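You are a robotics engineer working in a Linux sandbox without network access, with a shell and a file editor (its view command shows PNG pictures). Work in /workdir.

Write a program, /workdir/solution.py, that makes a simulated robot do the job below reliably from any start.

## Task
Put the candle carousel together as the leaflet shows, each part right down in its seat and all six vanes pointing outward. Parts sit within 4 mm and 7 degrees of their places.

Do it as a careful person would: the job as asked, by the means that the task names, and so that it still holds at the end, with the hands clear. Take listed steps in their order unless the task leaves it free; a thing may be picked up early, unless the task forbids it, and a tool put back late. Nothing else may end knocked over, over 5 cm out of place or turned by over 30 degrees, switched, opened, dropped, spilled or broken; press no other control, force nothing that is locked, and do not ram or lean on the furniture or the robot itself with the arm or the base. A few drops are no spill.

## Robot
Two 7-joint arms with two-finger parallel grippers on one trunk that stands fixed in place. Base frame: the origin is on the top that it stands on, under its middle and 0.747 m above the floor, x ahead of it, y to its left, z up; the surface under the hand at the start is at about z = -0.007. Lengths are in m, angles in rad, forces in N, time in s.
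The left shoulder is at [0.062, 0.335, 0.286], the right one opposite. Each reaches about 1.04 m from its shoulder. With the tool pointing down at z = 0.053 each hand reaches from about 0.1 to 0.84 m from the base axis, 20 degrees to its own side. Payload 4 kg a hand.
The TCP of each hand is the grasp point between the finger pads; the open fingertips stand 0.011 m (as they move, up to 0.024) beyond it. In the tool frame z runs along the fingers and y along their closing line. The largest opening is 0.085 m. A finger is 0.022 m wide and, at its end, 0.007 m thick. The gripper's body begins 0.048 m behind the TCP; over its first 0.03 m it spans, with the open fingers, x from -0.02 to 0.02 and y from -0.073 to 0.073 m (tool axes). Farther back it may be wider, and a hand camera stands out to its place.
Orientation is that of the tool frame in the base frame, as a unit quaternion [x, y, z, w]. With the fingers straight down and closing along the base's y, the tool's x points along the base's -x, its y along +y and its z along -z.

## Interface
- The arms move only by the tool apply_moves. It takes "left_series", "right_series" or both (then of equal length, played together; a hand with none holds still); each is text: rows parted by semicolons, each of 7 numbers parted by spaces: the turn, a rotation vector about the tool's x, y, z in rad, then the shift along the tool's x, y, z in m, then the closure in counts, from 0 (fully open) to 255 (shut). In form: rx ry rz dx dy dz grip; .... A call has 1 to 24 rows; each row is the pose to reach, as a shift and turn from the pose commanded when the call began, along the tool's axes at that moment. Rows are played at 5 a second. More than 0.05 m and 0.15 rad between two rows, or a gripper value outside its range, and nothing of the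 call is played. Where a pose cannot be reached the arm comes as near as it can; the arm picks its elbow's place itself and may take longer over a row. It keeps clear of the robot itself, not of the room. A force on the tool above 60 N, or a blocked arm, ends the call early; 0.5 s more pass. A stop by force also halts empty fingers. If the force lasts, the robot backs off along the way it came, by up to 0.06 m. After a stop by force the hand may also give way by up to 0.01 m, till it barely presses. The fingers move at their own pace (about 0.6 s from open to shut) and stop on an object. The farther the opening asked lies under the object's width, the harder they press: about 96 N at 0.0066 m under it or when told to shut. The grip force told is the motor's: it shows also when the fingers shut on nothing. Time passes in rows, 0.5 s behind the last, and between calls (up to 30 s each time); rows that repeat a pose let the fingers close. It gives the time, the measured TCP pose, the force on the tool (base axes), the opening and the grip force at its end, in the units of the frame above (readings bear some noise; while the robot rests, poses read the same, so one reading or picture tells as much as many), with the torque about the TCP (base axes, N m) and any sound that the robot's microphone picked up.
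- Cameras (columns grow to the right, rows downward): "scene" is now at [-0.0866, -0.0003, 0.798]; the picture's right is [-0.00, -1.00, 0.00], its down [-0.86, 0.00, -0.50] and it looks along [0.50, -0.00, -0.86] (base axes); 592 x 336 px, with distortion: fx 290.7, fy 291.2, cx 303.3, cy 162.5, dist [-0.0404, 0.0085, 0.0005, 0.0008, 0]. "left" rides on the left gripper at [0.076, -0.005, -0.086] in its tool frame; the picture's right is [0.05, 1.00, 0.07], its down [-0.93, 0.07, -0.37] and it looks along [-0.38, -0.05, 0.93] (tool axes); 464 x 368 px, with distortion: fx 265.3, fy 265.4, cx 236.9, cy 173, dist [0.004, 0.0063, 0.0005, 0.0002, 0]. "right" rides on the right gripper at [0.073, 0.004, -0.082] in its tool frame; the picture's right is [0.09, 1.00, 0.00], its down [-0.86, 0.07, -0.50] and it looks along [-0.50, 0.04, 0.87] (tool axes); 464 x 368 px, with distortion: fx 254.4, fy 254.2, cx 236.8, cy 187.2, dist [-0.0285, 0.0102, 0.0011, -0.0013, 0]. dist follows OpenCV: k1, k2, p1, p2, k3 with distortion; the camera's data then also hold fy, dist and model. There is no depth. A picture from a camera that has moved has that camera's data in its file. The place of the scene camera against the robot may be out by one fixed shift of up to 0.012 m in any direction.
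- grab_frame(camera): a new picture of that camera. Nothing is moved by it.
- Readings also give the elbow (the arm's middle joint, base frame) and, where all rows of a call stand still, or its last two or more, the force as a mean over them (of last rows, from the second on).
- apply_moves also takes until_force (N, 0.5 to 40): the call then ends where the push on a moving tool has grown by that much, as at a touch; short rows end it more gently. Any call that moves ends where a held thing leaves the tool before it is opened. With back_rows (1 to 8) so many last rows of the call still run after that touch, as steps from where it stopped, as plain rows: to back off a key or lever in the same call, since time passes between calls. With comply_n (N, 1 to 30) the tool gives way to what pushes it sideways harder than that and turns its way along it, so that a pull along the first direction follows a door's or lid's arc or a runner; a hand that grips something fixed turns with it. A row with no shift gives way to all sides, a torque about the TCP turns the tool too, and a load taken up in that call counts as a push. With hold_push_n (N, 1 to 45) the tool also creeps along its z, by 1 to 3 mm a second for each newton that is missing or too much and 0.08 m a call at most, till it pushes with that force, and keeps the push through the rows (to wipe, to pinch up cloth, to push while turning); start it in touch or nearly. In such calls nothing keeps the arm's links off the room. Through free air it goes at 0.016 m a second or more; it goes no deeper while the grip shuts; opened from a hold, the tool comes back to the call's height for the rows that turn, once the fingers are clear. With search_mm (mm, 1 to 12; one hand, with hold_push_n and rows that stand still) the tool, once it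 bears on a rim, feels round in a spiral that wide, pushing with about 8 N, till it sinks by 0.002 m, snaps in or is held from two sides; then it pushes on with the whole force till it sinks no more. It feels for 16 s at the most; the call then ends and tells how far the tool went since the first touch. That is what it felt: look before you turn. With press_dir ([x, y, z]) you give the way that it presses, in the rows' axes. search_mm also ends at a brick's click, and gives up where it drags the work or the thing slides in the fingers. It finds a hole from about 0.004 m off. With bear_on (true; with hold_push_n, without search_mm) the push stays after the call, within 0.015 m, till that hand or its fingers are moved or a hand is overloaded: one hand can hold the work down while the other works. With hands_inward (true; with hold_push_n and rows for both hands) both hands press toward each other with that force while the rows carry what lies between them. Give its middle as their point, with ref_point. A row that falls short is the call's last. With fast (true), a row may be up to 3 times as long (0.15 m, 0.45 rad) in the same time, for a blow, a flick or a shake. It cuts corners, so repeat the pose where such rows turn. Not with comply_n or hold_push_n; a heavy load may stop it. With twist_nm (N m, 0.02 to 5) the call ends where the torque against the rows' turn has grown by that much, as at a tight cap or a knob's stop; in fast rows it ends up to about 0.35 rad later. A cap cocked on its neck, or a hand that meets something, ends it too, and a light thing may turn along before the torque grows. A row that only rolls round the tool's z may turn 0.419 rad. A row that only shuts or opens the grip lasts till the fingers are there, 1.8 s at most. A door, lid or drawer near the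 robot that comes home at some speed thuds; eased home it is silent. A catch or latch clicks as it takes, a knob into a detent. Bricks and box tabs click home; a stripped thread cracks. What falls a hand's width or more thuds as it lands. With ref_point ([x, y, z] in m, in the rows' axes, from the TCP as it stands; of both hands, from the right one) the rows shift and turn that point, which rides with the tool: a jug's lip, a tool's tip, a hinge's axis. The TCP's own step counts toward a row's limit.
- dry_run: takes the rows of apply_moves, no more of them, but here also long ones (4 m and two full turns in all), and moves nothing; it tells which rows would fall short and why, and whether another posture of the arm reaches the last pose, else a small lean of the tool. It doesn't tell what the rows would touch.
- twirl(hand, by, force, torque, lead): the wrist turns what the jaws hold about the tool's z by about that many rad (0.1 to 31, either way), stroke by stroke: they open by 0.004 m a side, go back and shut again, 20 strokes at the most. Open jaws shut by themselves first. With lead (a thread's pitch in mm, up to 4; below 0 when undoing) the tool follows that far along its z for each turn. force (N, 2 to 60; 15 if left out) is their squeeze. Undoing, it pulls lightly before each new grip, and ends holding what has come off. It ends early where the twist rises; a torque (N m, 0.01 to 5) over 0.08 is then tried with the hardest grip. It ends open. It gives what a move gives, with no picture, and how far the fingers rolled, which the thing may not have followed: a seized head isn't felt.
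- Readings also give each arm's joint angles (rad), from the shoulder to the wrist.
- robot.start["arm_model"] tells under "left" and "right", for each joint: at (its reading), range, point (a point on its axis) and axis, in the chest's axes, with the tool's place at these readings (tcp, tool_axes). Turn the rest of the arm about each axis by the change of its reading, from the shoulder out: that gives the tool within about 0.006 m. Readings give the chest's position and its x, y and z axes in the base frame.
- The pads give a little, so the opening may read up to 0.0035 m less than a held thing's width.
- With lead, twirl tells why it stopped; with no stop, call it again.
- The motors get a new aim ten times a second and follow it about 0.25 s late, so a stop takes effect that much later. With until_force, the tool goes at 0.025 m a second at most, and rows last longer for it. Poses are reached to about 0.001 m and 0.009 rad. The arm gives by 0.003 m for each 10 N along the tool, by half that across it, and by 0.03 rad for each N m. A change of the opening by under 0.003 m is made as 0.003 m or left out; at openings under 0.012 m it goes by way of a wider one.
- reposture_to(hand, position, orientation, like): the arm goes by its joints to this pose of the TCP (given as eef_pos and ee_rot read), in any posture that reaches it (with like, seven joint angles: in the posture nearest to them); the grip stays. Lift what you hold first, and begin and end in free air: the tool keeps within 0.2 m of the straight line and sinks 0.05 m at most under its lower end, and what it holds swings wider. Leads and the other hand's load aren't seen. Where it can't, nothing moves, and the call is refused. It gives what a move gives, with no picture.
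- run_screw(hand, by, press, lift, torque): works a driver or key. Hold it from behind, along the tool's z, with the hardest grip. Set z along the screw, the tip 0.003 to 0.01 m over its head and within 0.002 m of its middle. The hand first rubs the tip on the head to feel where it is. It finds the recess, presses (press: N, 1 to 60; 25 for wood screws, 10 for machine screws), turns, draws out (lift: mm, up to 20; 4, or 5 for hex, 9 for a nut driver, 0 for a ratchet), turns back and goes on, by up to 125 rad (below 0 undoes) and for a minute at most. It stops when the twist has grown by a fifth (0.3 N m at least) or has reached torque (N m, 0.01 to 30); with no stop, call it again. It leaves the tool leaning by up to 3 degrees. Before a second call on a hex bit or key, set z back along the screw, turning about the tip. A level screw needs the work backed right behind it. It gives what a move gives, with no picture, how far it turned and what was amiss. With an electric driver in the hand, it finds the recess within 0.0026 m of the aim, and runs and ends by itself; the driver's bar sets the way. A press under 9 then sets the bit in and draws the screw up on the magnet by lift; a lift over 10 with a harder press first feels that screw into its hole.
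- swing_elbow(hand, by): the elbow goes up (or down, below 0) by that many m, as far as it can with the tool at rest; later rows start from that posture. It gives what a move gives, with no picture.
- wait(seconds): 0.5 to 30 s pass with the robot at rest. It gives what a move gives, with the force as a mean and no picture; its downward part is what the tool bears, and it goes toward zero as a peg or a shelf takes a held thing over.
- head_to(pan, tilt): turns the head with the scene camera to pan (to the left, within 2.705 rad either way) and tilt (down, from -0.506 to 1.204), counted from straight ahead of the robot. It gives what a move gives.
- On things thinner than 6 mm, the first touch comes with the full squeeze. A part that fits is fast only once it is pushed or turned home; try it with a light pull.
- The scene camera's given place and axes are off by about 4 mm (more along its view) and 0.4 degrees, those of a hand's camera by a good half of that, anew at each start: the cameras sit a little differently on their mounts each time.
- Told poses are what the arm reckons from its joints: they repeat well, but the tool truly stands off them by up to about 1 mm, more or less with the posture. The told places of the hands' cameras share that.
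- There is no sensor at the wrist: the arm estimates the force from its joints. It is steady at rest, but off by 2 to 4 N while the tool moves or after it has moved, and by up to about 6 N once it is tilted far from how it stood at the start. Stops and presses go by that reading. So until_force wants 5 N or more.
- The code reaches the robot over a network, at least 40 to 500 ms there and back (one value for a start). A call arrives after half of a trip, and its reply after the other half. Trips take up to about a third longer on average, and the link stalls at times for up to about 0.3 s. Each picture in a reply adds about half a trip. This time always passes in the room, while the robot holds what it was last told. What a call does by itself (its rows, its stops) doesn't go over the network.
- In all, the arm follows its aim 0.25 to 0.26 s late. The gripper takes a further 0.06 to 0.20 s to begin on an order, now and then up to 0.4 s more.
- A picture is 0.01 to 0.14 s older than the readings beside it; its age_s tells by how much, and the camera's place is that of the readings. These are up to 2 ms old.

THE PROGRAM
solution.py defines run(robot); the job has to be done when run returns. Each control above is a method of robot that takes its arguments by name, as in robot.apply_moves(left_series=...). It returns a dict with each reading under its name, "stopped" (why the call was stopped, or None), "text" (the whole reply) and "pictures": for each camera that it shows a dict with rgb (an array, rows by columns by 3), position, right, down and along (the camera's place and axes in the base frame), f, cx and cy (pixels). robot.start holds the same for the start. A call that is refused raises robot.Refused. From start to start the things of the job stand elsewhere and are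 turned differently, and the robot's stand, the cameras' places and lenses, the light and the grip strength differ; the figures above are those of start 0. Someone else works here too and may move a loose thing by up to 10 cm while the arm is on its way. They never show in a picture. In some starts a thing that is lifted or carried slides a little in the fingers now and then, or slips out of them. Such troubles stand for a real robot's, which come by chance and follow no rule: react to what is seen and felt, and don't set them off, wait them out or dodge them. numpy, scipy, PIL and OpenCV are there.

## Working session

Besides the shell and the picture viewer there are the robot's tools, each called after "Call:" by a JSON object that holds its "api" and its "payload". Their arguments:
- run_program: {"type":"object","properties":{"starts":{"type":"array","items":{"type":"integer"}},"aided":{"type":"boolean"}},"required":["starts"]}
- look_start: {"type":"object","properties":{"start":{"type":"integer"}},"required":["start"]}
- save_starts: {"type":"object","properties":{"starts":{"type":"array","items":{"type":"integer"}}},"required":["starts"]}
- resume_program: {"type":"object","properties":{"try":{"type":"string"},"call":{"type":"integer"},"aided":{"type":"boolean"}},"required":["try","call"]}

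Start 0 reads:
clock: 0.0
left_eef_pos: [0.4511, 0.0904, 0.3135]
left_ee_rot: [0.001, 1.0, 0.0, 0.001]
left_contact_force: [0.0, 0.0, 0.0]
left_ft_torque: [0.0, 0.0, 0.0]
left_finger_gap: 0.0852
left_grip_force: 0.0
left_joint angles: [0.291, 0.391, -0.387, 1.379, 0.148, 1.4, 2.464]
left_elbow: [0.2141, 0.2901, 0.676]
right_eef_pos: [0.4989, -0.3799, 0.296]
right_ee_rot: [0.001, 1.0, 0.0, 0.001]
right_contact_force: [0.0, 0.0, 0.0]
right_ft_torque: [0.0, 0.0, 0.0]
right_finger_gap: 0.0852
right_grip_force: 0.0
right_joint angles: [0.637, 0.517, 1.208, 1.518, -0.483, 1.44, -2.552]
right_elbow: [0.237, -0.211, 0.649]
chest position: [0.0, 0.0, 0.286]
chest axes: [[1.0, -0.0004, 0.0], [0.0004, 1.0, 0.0], [0.0, 0.0, 1.0]]
head pan, tilt: [-0.003, 1.045]
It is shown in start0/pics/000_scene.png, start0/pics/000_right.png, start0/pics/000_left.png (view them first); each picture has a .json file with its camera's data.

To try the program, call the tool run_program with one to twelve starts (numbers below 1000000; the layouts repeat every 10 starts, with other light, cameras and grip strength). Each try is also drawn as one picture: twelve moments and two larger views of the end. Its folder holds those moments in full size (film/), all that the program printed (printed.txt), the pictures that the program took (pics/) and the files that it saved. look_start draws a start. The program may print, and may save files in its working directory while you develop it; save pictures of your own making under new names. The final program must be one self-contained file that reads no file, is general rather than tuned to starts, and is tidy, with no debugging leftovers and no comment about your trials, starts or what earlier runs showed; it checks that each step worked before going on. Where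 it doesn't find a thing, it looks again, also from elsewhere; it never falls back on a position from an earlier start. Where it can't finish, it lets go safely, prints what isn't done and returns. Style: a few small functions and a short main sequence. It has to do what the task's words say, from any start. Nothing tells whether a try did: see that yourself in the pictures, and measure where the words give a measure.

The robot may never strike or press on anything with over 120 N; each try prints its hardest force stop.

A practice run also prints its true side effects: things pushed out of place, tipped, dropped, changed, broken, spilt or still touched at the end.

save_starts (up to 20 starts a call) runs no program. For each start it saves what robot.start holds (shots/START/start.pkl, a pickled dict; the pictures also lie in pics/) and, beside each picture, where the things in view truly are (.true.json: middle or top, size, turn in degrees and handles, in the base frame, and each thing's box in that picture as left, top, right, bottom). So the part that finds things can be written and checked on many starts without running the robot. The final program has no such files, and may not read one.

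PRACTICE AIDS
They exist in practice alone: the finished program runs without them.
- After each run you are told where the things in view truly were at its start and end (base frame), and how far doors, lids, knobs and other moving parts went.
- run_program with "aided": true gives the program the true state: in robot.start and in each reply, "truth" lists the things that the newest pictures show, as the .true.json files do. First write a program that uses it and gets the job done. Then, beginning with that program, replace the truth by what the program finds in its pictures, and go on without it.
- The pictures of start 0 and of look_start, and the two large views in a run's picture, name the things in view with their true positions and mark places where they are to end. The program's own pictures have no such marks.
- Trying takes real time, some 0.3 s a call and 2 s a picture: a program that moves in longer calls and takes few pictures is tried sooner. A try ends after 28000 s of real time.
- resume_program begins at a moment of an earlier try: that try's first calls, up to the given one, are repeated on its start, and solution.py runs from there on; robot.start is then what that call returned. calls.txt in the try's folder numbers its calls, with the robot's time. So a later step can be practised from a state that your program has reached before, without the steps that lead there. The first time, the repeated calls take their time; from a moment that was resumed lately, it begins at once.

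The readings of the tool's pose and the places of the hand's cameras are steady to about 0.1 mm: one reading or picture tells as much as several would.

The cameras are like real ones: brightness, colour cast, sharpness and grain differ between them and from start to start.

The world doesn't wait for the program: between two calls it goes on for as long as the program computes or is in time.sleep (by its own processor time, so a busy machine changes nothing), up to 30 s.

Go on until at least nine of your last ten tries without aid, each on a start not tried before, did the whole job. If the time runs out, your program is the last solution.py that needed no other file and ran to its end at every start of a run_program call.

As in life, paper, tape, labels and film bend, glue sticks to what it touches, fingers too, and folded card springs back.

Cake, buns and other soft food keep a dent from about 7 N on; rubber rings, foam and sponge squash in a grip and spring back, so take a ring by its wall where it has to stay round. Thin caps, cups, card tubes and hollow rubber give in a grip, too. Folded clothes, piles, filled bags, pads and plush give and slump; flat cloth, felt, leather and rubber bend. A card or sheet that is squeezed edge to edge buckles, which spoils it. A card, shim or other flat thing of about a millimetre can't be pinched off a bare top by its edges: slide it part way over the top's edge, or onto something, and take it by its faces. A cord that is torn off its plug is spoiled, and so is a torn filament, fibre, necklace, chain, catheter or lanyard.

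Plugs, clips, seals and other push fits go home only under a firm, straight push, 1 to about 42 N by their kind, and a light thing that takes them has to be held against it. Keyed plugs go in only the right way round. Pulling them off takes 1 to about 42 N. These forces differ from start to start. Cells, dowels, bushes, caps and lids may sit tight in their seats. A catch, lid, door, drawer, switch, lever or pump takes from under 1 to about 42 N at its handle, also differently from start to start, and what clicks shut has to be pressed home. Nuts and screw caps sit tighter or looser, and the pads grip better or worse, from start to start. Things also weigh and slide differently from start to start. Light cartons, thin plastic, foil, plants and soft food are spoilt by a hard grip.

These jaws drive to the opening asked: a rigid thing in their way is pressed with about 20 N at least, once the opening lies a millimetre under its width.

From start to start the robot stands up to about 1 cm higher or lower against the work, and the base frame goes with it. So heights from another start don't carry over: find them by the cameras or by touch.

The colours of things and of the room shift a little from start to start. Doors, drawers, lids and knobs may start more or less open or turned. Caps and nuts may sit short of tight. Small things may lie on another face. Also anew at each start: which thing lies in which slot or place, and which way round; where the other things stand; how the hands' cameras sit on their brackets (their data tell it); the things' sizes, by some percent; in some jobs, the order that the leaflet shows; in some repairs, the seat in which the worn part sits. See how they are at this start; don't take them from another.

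```bash
cd /workdir && ls -laR . | head -50 && cat start0/pics/*.json; nproc; python3 -V
```

```text
.:
total 16
drwxr-xr-x  4 agent agent 4096 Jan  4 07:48 .
drwxr-xr-x 22 root  root  4096 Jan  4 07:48 ..
drwxr-xr-x  2 agent agent 4096 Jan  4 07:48 pics
drwxr-xr-x  3 agent agent 4096 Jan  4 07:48 start0

./pics:
total 8
drwxr-xr-x 2 agent agent 4096 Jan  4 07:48 .
drwxr-xr-x 4 agent agent 4096 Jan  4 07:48 ..

./start0:
total 12
drwxr-xr-x 3 agent agent 4096 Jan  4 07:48 .
drwxr-xr-x 4 agent agent 4096 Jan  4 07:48 ..
drwxr-xr-x 2 agent agent 4096 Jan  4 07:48 pics

./start0/pics:
total 884
drwxr-xr-x 2 agent agent   4096 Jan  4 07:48 .
drwxr-xr-x 3 agent agent   4096 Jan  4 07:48 ..
-rw-r--r-- 1 agent agent    274 Jan  1  1970 000_left.json
-rw-r--r-- 1 agent agent 272074 Jan  1  1970 000_left.png
-rw-r--r-- 1 agent agent    276 Jan  1  1970 000_right.json
-rw-r--r-- 1 agent agent 244031 Jan  1  1970 000_right.png
-rw-r--r-- 1 agent agent    273 Jan  1  1970 000_scene.json
-rw-r--r-- 1 agent agent 361445 Jan  1  1970 000_scene.png
{"position": [0.3744, 0.0846, 0.398], "right": [-0.0485, 0.9963, -0.071], "down": [0.9248, 0.0717, 0.3738], "along": [0.3775, -0.0475, -0.9248], "f": 265.3, "cx": 236.9, "cy": 173.0, "fy": 265.4, "dist": [0.004, 0.0063, 0.0005, 0.0002, 0], "model": "radial", "age_s": 0.032}{"position": [0.4248, -0.3759, 0.3783], "right": [-0.0842, 0.9965, 0.0013], "down": [0.864, 0.0724, 0.4984], "along": [0.4965, 0.0431, -0.867], "f": 254.4, "cx": 236.8, "cy": 187.2, "fy": 254.2, "dist": [-0.0285, 0.0102, 0.0011, -0.0013, 0], "model": "radial", "age_s": 0.023}{"position": [-0.0866, -0.0003, 0.798], "right": [-0.0046, -1.0, 0.0], "down": [-0.8649, 0.004, -0.5019], "along": [0.5018, -0.0023, -0.865], "f": 290.7, "cx": 303.3, "cy": 162.5, "fy": 291.2, "dist":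 [-0.0404, 0.0085, 0.0005, 0.0008, 0], "model": "radial", "age_s": 0.022}2
Python 3.13.15
```

View /workdir/start0/pics/000_scene.png

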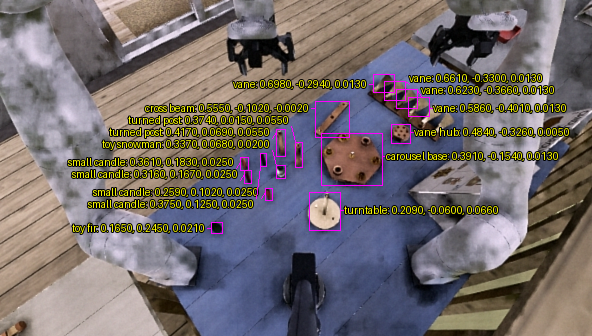

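View /workdir/start0/pics/000_right.png

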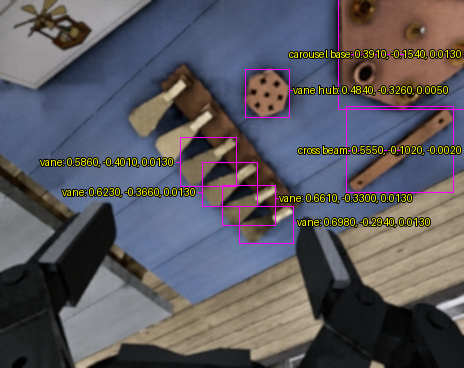

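View /workdir/start0/pics/000_left.png

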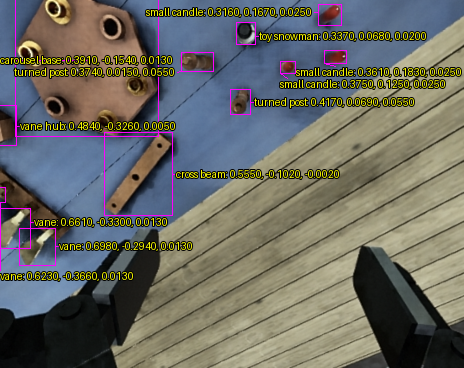

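Call:
{"api": "save_starts", "payload": {"starts": [0,1,2,3,4,5,6,7,8,9,10,11,12,13,14,15,16,17,18,19]}}

```text
shots/0: start.pkl, pics/000_scene.true.json, pics/000_right.true.json, pics/000_left.true.json
shots/1: start.pkl, pics/000_scene.true.json, pics/000_right.true.json, pics/000_left.true.json
shots/2: start.pkl, pics/000_scene.true.json, pics/000_right.true.json, pics/000_left.true.json
shots/3: start.pkl, pics/000_scene.true.json, pics/000_right.true.json, pics/000_left.true.json
shots/4: start.pkl, pics/000_scene.true.json, pics/000_right.true.json, pics/000_left.true.json
shots/5: start.pkl, pics/000_scene.true.json, pics/000_right.true.json, pics/000_left.true.json
shots/6: start.pkl, pics/000_scene.true.json, pics/000_right.true.json, pics/000_left.true.json
shots/7: start.pkl, pics/000_scene.true.json, pics/000_right.true.json, pics/000_left.true.json
shots/8: start.pkl, pics/000_scene.true.json, pics/000_right.true.json, pics/000_left.true.json
shots/9: start.pkl, pics/000_scene.true.json, pics/000_right.true.json, pics/000_left.true.json
shots/10: start.pkl, pics/000_scene.true.json, pics/000_right.true.json, pics/000_left.true.json
shots/11: start.pkl, pics/000_scene.true.json, pics/000_right.true.json, pics/000_left.true.json
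shots/12: start.pkl, pics/000_scene.true.json, pics/000_right.true.json, pics/000_left.true.json
shots/13: start.pkl, pics/000_scene.true.json, pics/000_right.true.json, pics/000_left.true.json
shots/14: start.pkl, pics/000_scene.true.json, pics/000_right.true.json, pics/000_left.true.json
shots/15: start.pkl, pics/000_scene.true.json, pics/000_right.true.json, pics/000_left.true.json
shots/16: start.pkl, pics/000_scene.true.json, pics/000_right.true.json, pics/000_left.true.json
shots/17: start.pkl, pics/000_scene.true.json, pics/000_right.true.json, pics/000_left.true.json
shots/18: start.pkl, pics/000_scene.true.json, pics/000_right.true.json, pics/000_left.true.json
shots/19: start.pkl, pics/000_scene.true.json, pics/000_right.true.json, pics/000_left.true.json
```

```bash
cd /workdir && ls -la shots/0 shots/0/pics && cat shots/0/pics/000_scene.true.json && python3 -c "
import pickle
s=pickle.load(open('shots/0/start.pkl','rb'))
for k,v in s.items():
    if k=='pictures':
        for c,p in v.items():
            print(c,{a:(b.shape if a=='rgb' else b) for a,b in p.items()})
    else: print(k,repr(v))
"; pip list 2>/dev/null
```

```text
shots/0:
total 1604
drwxr-xr-x  3 agent agent    4096 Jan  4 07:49 .
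drwxr-xr-x 22 agent agent    4096 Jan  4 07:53 ..
drwxr-xr-x  2 agent agent    4096 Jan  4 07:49 pics
-rw-r--r--  1 agent agent 1626323 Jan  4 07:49 start.pkl

shots/0/pics:
total 852
drwxr-xr-x 2 agent agent   4096 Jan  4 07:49 .
drwxr-xr-x 3 agent agent   4096 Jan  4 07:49 ..
-rw-r--r-- 1 agent agent    274 Jan  1  1970 000_left.json
-rw-r--r-- 1 agent agent 252972 Jan  1  1970 000_left.png
-rw-r--r-- 1 agent agent   2636 Jan  1  1970 000_left.true.json
-rw-r--r-- 1 agent agent    276 Jan  1  1970 000_right.json
-rw-r--r-- 1 agent agent 238428 Jan  1  1970 000_right.png
-rw-r--r-- 1 agent agent   2511 Jan  1  1970 000_right.true.json
-rw-r--r-- 1 agent agent    273 Jan  1  1970 000_scene.json
-rw-r--r-- 1 agent agent 343632 Jan  1  1970 000_scene.png
-rw-r--r-- 1 agent agent   2769 Jan  1  1970 000_scene.true.json
{"time_s": 0.0, "things": [{"name": "carousel base", "centre": [0.391, -0.154, 0.013], "size": [0.197, 0.173, 0.04], "yaw": 137.0, "tilt": 0, "foot_top_z": [-0.007, 0.032], "box": [321, 133, 382, 185]}, {"name": "turntable", "centre": [0.209, -0.06, 0.066], "size": [0.092, 0.092, 0.146], "yaw": 142.0, "tilt": 0, "foot_top_z": [-0.007, 0.139], "box": [309, 192, 340, 230]}, {"name": "toy fir", "centre": [0.165, 0.245, 0.021], "size": [0.026, 0.026, 0.057], "yaw": 160.0, "tilt": 0, "foot_top_z": [-0.007, 0.05], "box": [211, 222, 222, 233]}, {"name": "toy snowman", "centre": [0.337, 0.068, 0.02], "size": [0.024, 0.024, 0.054], "yaw": -177.0, "tilt": 0, "foot_top_z": [-0.007, 0.047], "box": [276, 165, 285, 178]}, {"name": "turned post", "centre": [0.417, 0.069, 0.055], "size": [0.018, 0.018, 0.124], "yaw": 99.0, "tilt": 0, "foot_top_z": [-0.007, 0.116], "box": [276, 129, 285, 156]}, {"name": "turned post", "centre": [0.374, 0.015, 0.055], "size": [0.018, 0.018, 0.124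], "yaw": 115.0, "tilt": 0, "foot_top_z": [-0.007, 0.116], "box": [295, 142, 302, 167]}, {"name": "cross beam", "centre": [0.555, -0.102, -0.002], "size": [0.174, 0.024, 0.011], "yaw": 142.0, "tilt": 0, "foot_top_z": [-0.007, 0.004], "box": [315, 101, 349, 137]}, {"name": "small candle", "centre": [0.259, 0.102, 0.025], "size": [0.013, 0.013, 0.065], "yaw": 96.0, "tilt": 0, "foot_top_z": [-0.007, 0.057], "box": [265, 188, 272, 200]}, {"name": "small candle", "centre": [0.361, 0.183, 0.025], "size": [0.013, 0.013, 0.065], "yaw": 116.0, "tilt": 0, "foot_top_z": [-0.007, 0.057], "box": [240, 157, 248, 170]}, {"name": "small candle", "centre": [0.375, 0.125, 0.025], "size": [0.013, 0.013, 0.065], "yaw": 95.0, "tilt": 0, "foot_top_z": [-0.007, 0.057], "box": [260, 153, 266, 166]}, {"name": "small candle", "centre": [0.316, 0.167, 0.025], "size": [0.013, 0.013, 0.065], "yaw": 140.0, "tilt": 0, "foot_top_z": [-0.007, 0.057], "box": [244, 170, 251, 183]}, {"name": "vane hub", "centre": [0.484, -0.326, 0.005], "size": [0.054, 0.062, 0.024], "yaw": -156.0, "tilt": 0, "foot_top_z": [-0.007, 0.017], "box": [391, 124, 410, 143]}, {"name": "vane", "centre": [0.698, -0.294, 0.013], "size": [0.101, 0.04, 0.03], "yaw": -46.0, "tilt": 3, "foot_top_z": [-0.004, 0.031], "box": [373, 74, 394, 92]}, {"name": "vane", "centre": [0.661, -0.33, 0.013], "size": [0.101, 0.04, 0.03], "yaw": -46.0, "tilt": 3, "foot_top_z": [-0.004, 0.031], "box": [384, 81, 405, 100]}, {"name": "vane", "centre": [0.623, -0.366, 0.013], "size": [0.101, 0.04, 0.03], "yaw": -46.0, "tilt": 3, "foot_top_z": [-0.004, 0.031], "box": [396, 89, 417, 108]}, {"name": "vane", "centre": [0.586, -0.401, 0.013], "size": [0.101, 0.04, 0.03], "yaw": -46.0, "tilt": 3, "foot_top_z": [-0.004, 0.031], "box": [408, 97, 429, 116]}]}stopped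 None
text 'clock: 0.0\nleft_eef_pos: [0.4511, 0.0904, 0.3135]\nleft_ee_rot: [0.001, 1.0, 0.0, 0.001]\nleft_contact_force: [0.0, 0.0, 0.0]\nleft_ft_torque: [0.0, 0.0, 0.0]\nleft_finger_gap: 0.0852\nleft_grip_force: 0.0\nleft_joint angles: [0.291, 0.391, -0.387, 1.379, 0.148, 1.4, 2.464]\nleft_elbow: [0.2141, 0.2901, 0.676]\nright_eef_pos: [0.4989, -0.3799, 0.296]\nright_ee_rot: [0.001, 1.0, 0.0, 0.001]\nright_contact_force: [0.0, 0.0, 0.0]\nright_ft_torque: [0.0, 0.0, 0.0]\nright_finger_gap: 0.0852\nright_grip_force: 0.0\nright_joint angles: [0.637, 0.517, 1.208, 1.518, -0.483, 1.44, -2.552]\nright_elbow: [0.237, -0.211, 0.649]\nchest position: [0.0, 0.0, 0.286]\nchest axes: [[1.0, -0.0004, 0.0], [0.0004, 1.0, 0.0], [0.0, 0.0, 1.0]]\nhead pan, tilt: [-0.003, 1.045]'
clock 0.0
left_eef_pos [0.4511, 0.0904, 0.3135]
left_ee_rot [0.001, 1.0, 0.0, 0.001]
left_contact_force [0.0, 0.0, 0.0]
left_ft_torque [0.0, 0.0, 0.0]
left_finger_gap 0.0852
left_grip_force 0.0
left_joint angles [0.291, 0.391, -0.387, 1.379, 0.148, 1.4, 2.464]
left_elbow [0.2141, 0.2901, 0.676]
right_eef_pos [0.4989, -0.3799, 0.296]
right_ee_rot [0.001, 1.0, 0.0, 0.001]
right_contact_force [0.0, 0.0, 0.0]
right_ft_torque [0.0, 0.0, 0.0]
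right_finger_gap 0.0852
right_grip_force 0.0
right_joint angles [0.637, 0.517, 1.208, 1.518, -0.483, 1.44, -2.552]
right_elbow [0.237, -0.211, 0.649]
chest position [0.0, 0.0, 0.286]
chest axes [[1.0, -0.0004, 0.0], [0.0004, 1.0, 0.0], [0.0, 0.0, 1.0]]
head pan, tilt [-0.003, 1.045]
scene {'position': array([-8.66e-02, -3.00e-04,  7.98e-01]), 'right': array([-0.0046, -1.    ,  0.    ]), 'down': array([-0.8649,  0.004 , -0.5019]), 'along': array([ 0.5018, -0.0023, -0.865 ]), 'f': 290.7, 'cx': 303.3, 'cy': 162.5, 'fy': 291.2, 'dist': array([-0.0404,  0.0085,  0.0005,  0.0008,  0.    ]), 'model': 'radial', 'age_s': 0.022, 'rgb': (336, 592, 3)}
right {'position': array([ 0.4248, -0.3759,  0.3783]), 'right': array([-0.0842,  0.9965,  0.0013]), 'down': array([0.864 , 0.0724, 0.4984]), 'along': array([ 0.4965,  0.0431, -0.867 ]), 'f': 254.4, 'cx': 236.8, 'cy': 187.2, 'fy': 254.2, 'dist': array([-0.0285,  0.0102,  0.0011, -0.0013,  0.    ]), 'model': 'radial', 'age_s': 0.023, 'rgb': (368, 464, 3)}
left {'position': array([0.3744, 0.0846, 0.398 ]), 'right': array([-0.0485,  0.9963, -0.071 ]), 'down': array([0.9248, 0.0717, 0.3738]), 'along': array([ 0.3775, -0.0475, -0.9248]), 'f': 265.3, 'cx': 236.9, 'cy': 173.0, 'fy': 265.4, 'dist': array([0.004 , 0.0063, 0.0005, 0.0002, 0.    ]), 'model': 'radial', 'age_s': 0.032, 'rgb': (368, 464, 3)}
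arm_model {'left': {'at': [0.2913, 0.39165, -0.38816, 1.37829, 0.148, 1.39923, 2.46423], 'range': [[-3.05433, 3.05433], [-2.19911, 2.19911], [-3.05433, 3.05433], [0.03491, 2.53073], [-3.05433, 3.05433], [-2.04204, 2.04204], [-3.05433, 3.05433]], 'point': [[0.06, 0.33, -0.1283], [0.0615, 0.3351, 0.0], [0.1403, 0.3182, 0.1945], [0.2134, 0.2901, 0.3899], [0.3696, 0.1563, 0.3554], [0.4508, 0.0907, 0.3374], [0.4508, 0.0906, 0.1699]], 'axis': [[0.0, 0.0, -1.0], [0.2871, 0.9579, 0.0], [0.3656, -0.1096, 0.9243], [0.6009, 0.7862, -0.1445], [0.7677, -0.6179, -0.1699], [0.6272, 0.7789, 0.0008], [0.0011, 0.0001, -1.0]], 'slides': [False, False, False, False, False, False, False], 'tcp': [0.451, 0.0906, 0.0279], 'tool_axes': [[-1.0, 0.0006, -0.0011], [0.0006, 1.0, 0.0001], [0.0011, 0.0001, -1.0]]}, 'right': {'at': [0.63652, 0.51592, 1.20812, 1.51809, -0.48398, 1.44007, -2.5515], 'range': [[-3.05433, 3.05433], [-2.19911, 2.19911], [-3.05433, 3.05433], [0.03491, 2.53073], [-3.05433, 3.05433], [-2.04204, 2.04204], [-3.05433, 3.05433]], 'point': [[0.06, -0.33, -0.1283], [0.0632, -0.3343, 0.0], [0.1505, -0.2778, 0.183], [0.2368, -0.2112, 0.3631], [0.4113, -0.3214, 0.3333], [0.4986, -0.3797, 0.3196], [0.4989, -0.3797, 0.1521]], 'axis': [[0.0, 0.0, 1.0], [-0.5944, 0.8042, 0.0], [-0.3968, -0.2932, -0.8698], [0.4431, 0.7687, -0.4613], [-0.8237, 0.5522, 0.129], [0.5569, 0.8306, 0.0002], [-0.0012, 0.0006, 1.0]], 'slides': [False, False, False, False, False, False, False], 'tcp': [0.4991, -0.3797, 0.0101], 'tool_axes': [[-1.0, 0.0005, -0.0012], [0.0005, 1.0, -0.0006], [0.0012, -0.0006, -1.0]]}}
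```

```bash
cd /workdir && mkdir -p v && python3 -c "
from PIL import Image
for g in range(3):
    im=Image.new('RGB',(592*2*3//2,336*2*3//2))
    for i in range(4):
        s=g*4+i
        a=Image.open(f'shots/{s}/pics/000_scene.png').resize((592*3//2,336*3//2),Image.LANCZOS)
        im.paste(a,((i%2)*888,(i//2)*504))
    im.save(f'v/scenes{g}.png')
a=Image.open('shots/0/pics/000_scene.png').crop((180,30,530,280)).resize((1400,1000),Image.LANCZOS).save('v/s0.png')
"; python3 -c "import cv2,scipy,numpy,PIL;print(cv2.__version__,scipy.__version__,numpy.__version__,PIL.__version__)"; python3 -c "import torch"; python3 -c "import matplotlib";python3 -c "import sklearn"; which gcc g++ cc; free -g; df -h .
```

```text
4.12.0 1.16.1 2.3.5 12.3.0
               total        used        free      shared  buff/cache   available
Mem:               3           0           3           0           0           3
Swap:              0           0           0
Filesystem      Size  Used Avail Use% Mounted on
/dev/vda        252G  1.4G   80G   2% /Traceback (most recent call last):
  File "<string>", line 1, in <module>
    import torch
ModuleNotFoundError: No module named 'torch'
Traceback (most recent call last):
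  File "<string>", line 1, in <module>
    import matplotlib
ModuleNotFoundError: No module named 'matplotlib'
Traceback (most recent call last):
  File "<string>", line 1, in <module>
    import sklearn
ModuleNotFoundError: No module named 'sklearn'
which: no gcc in (/usr/local/sbin:/usr/local/bin:/usr/sbin:/usr/bin:/sbin:/bin)
which: no g++ in (/usr/local/sbin:/usr/local/bin:/usr/sbin:/usr/bin:/sbin:/bin)
which: no cc in (/usr/local/sbin:/usr/local/bin:/usr/sbin:/usr/bin:/sbin:/bin)
```

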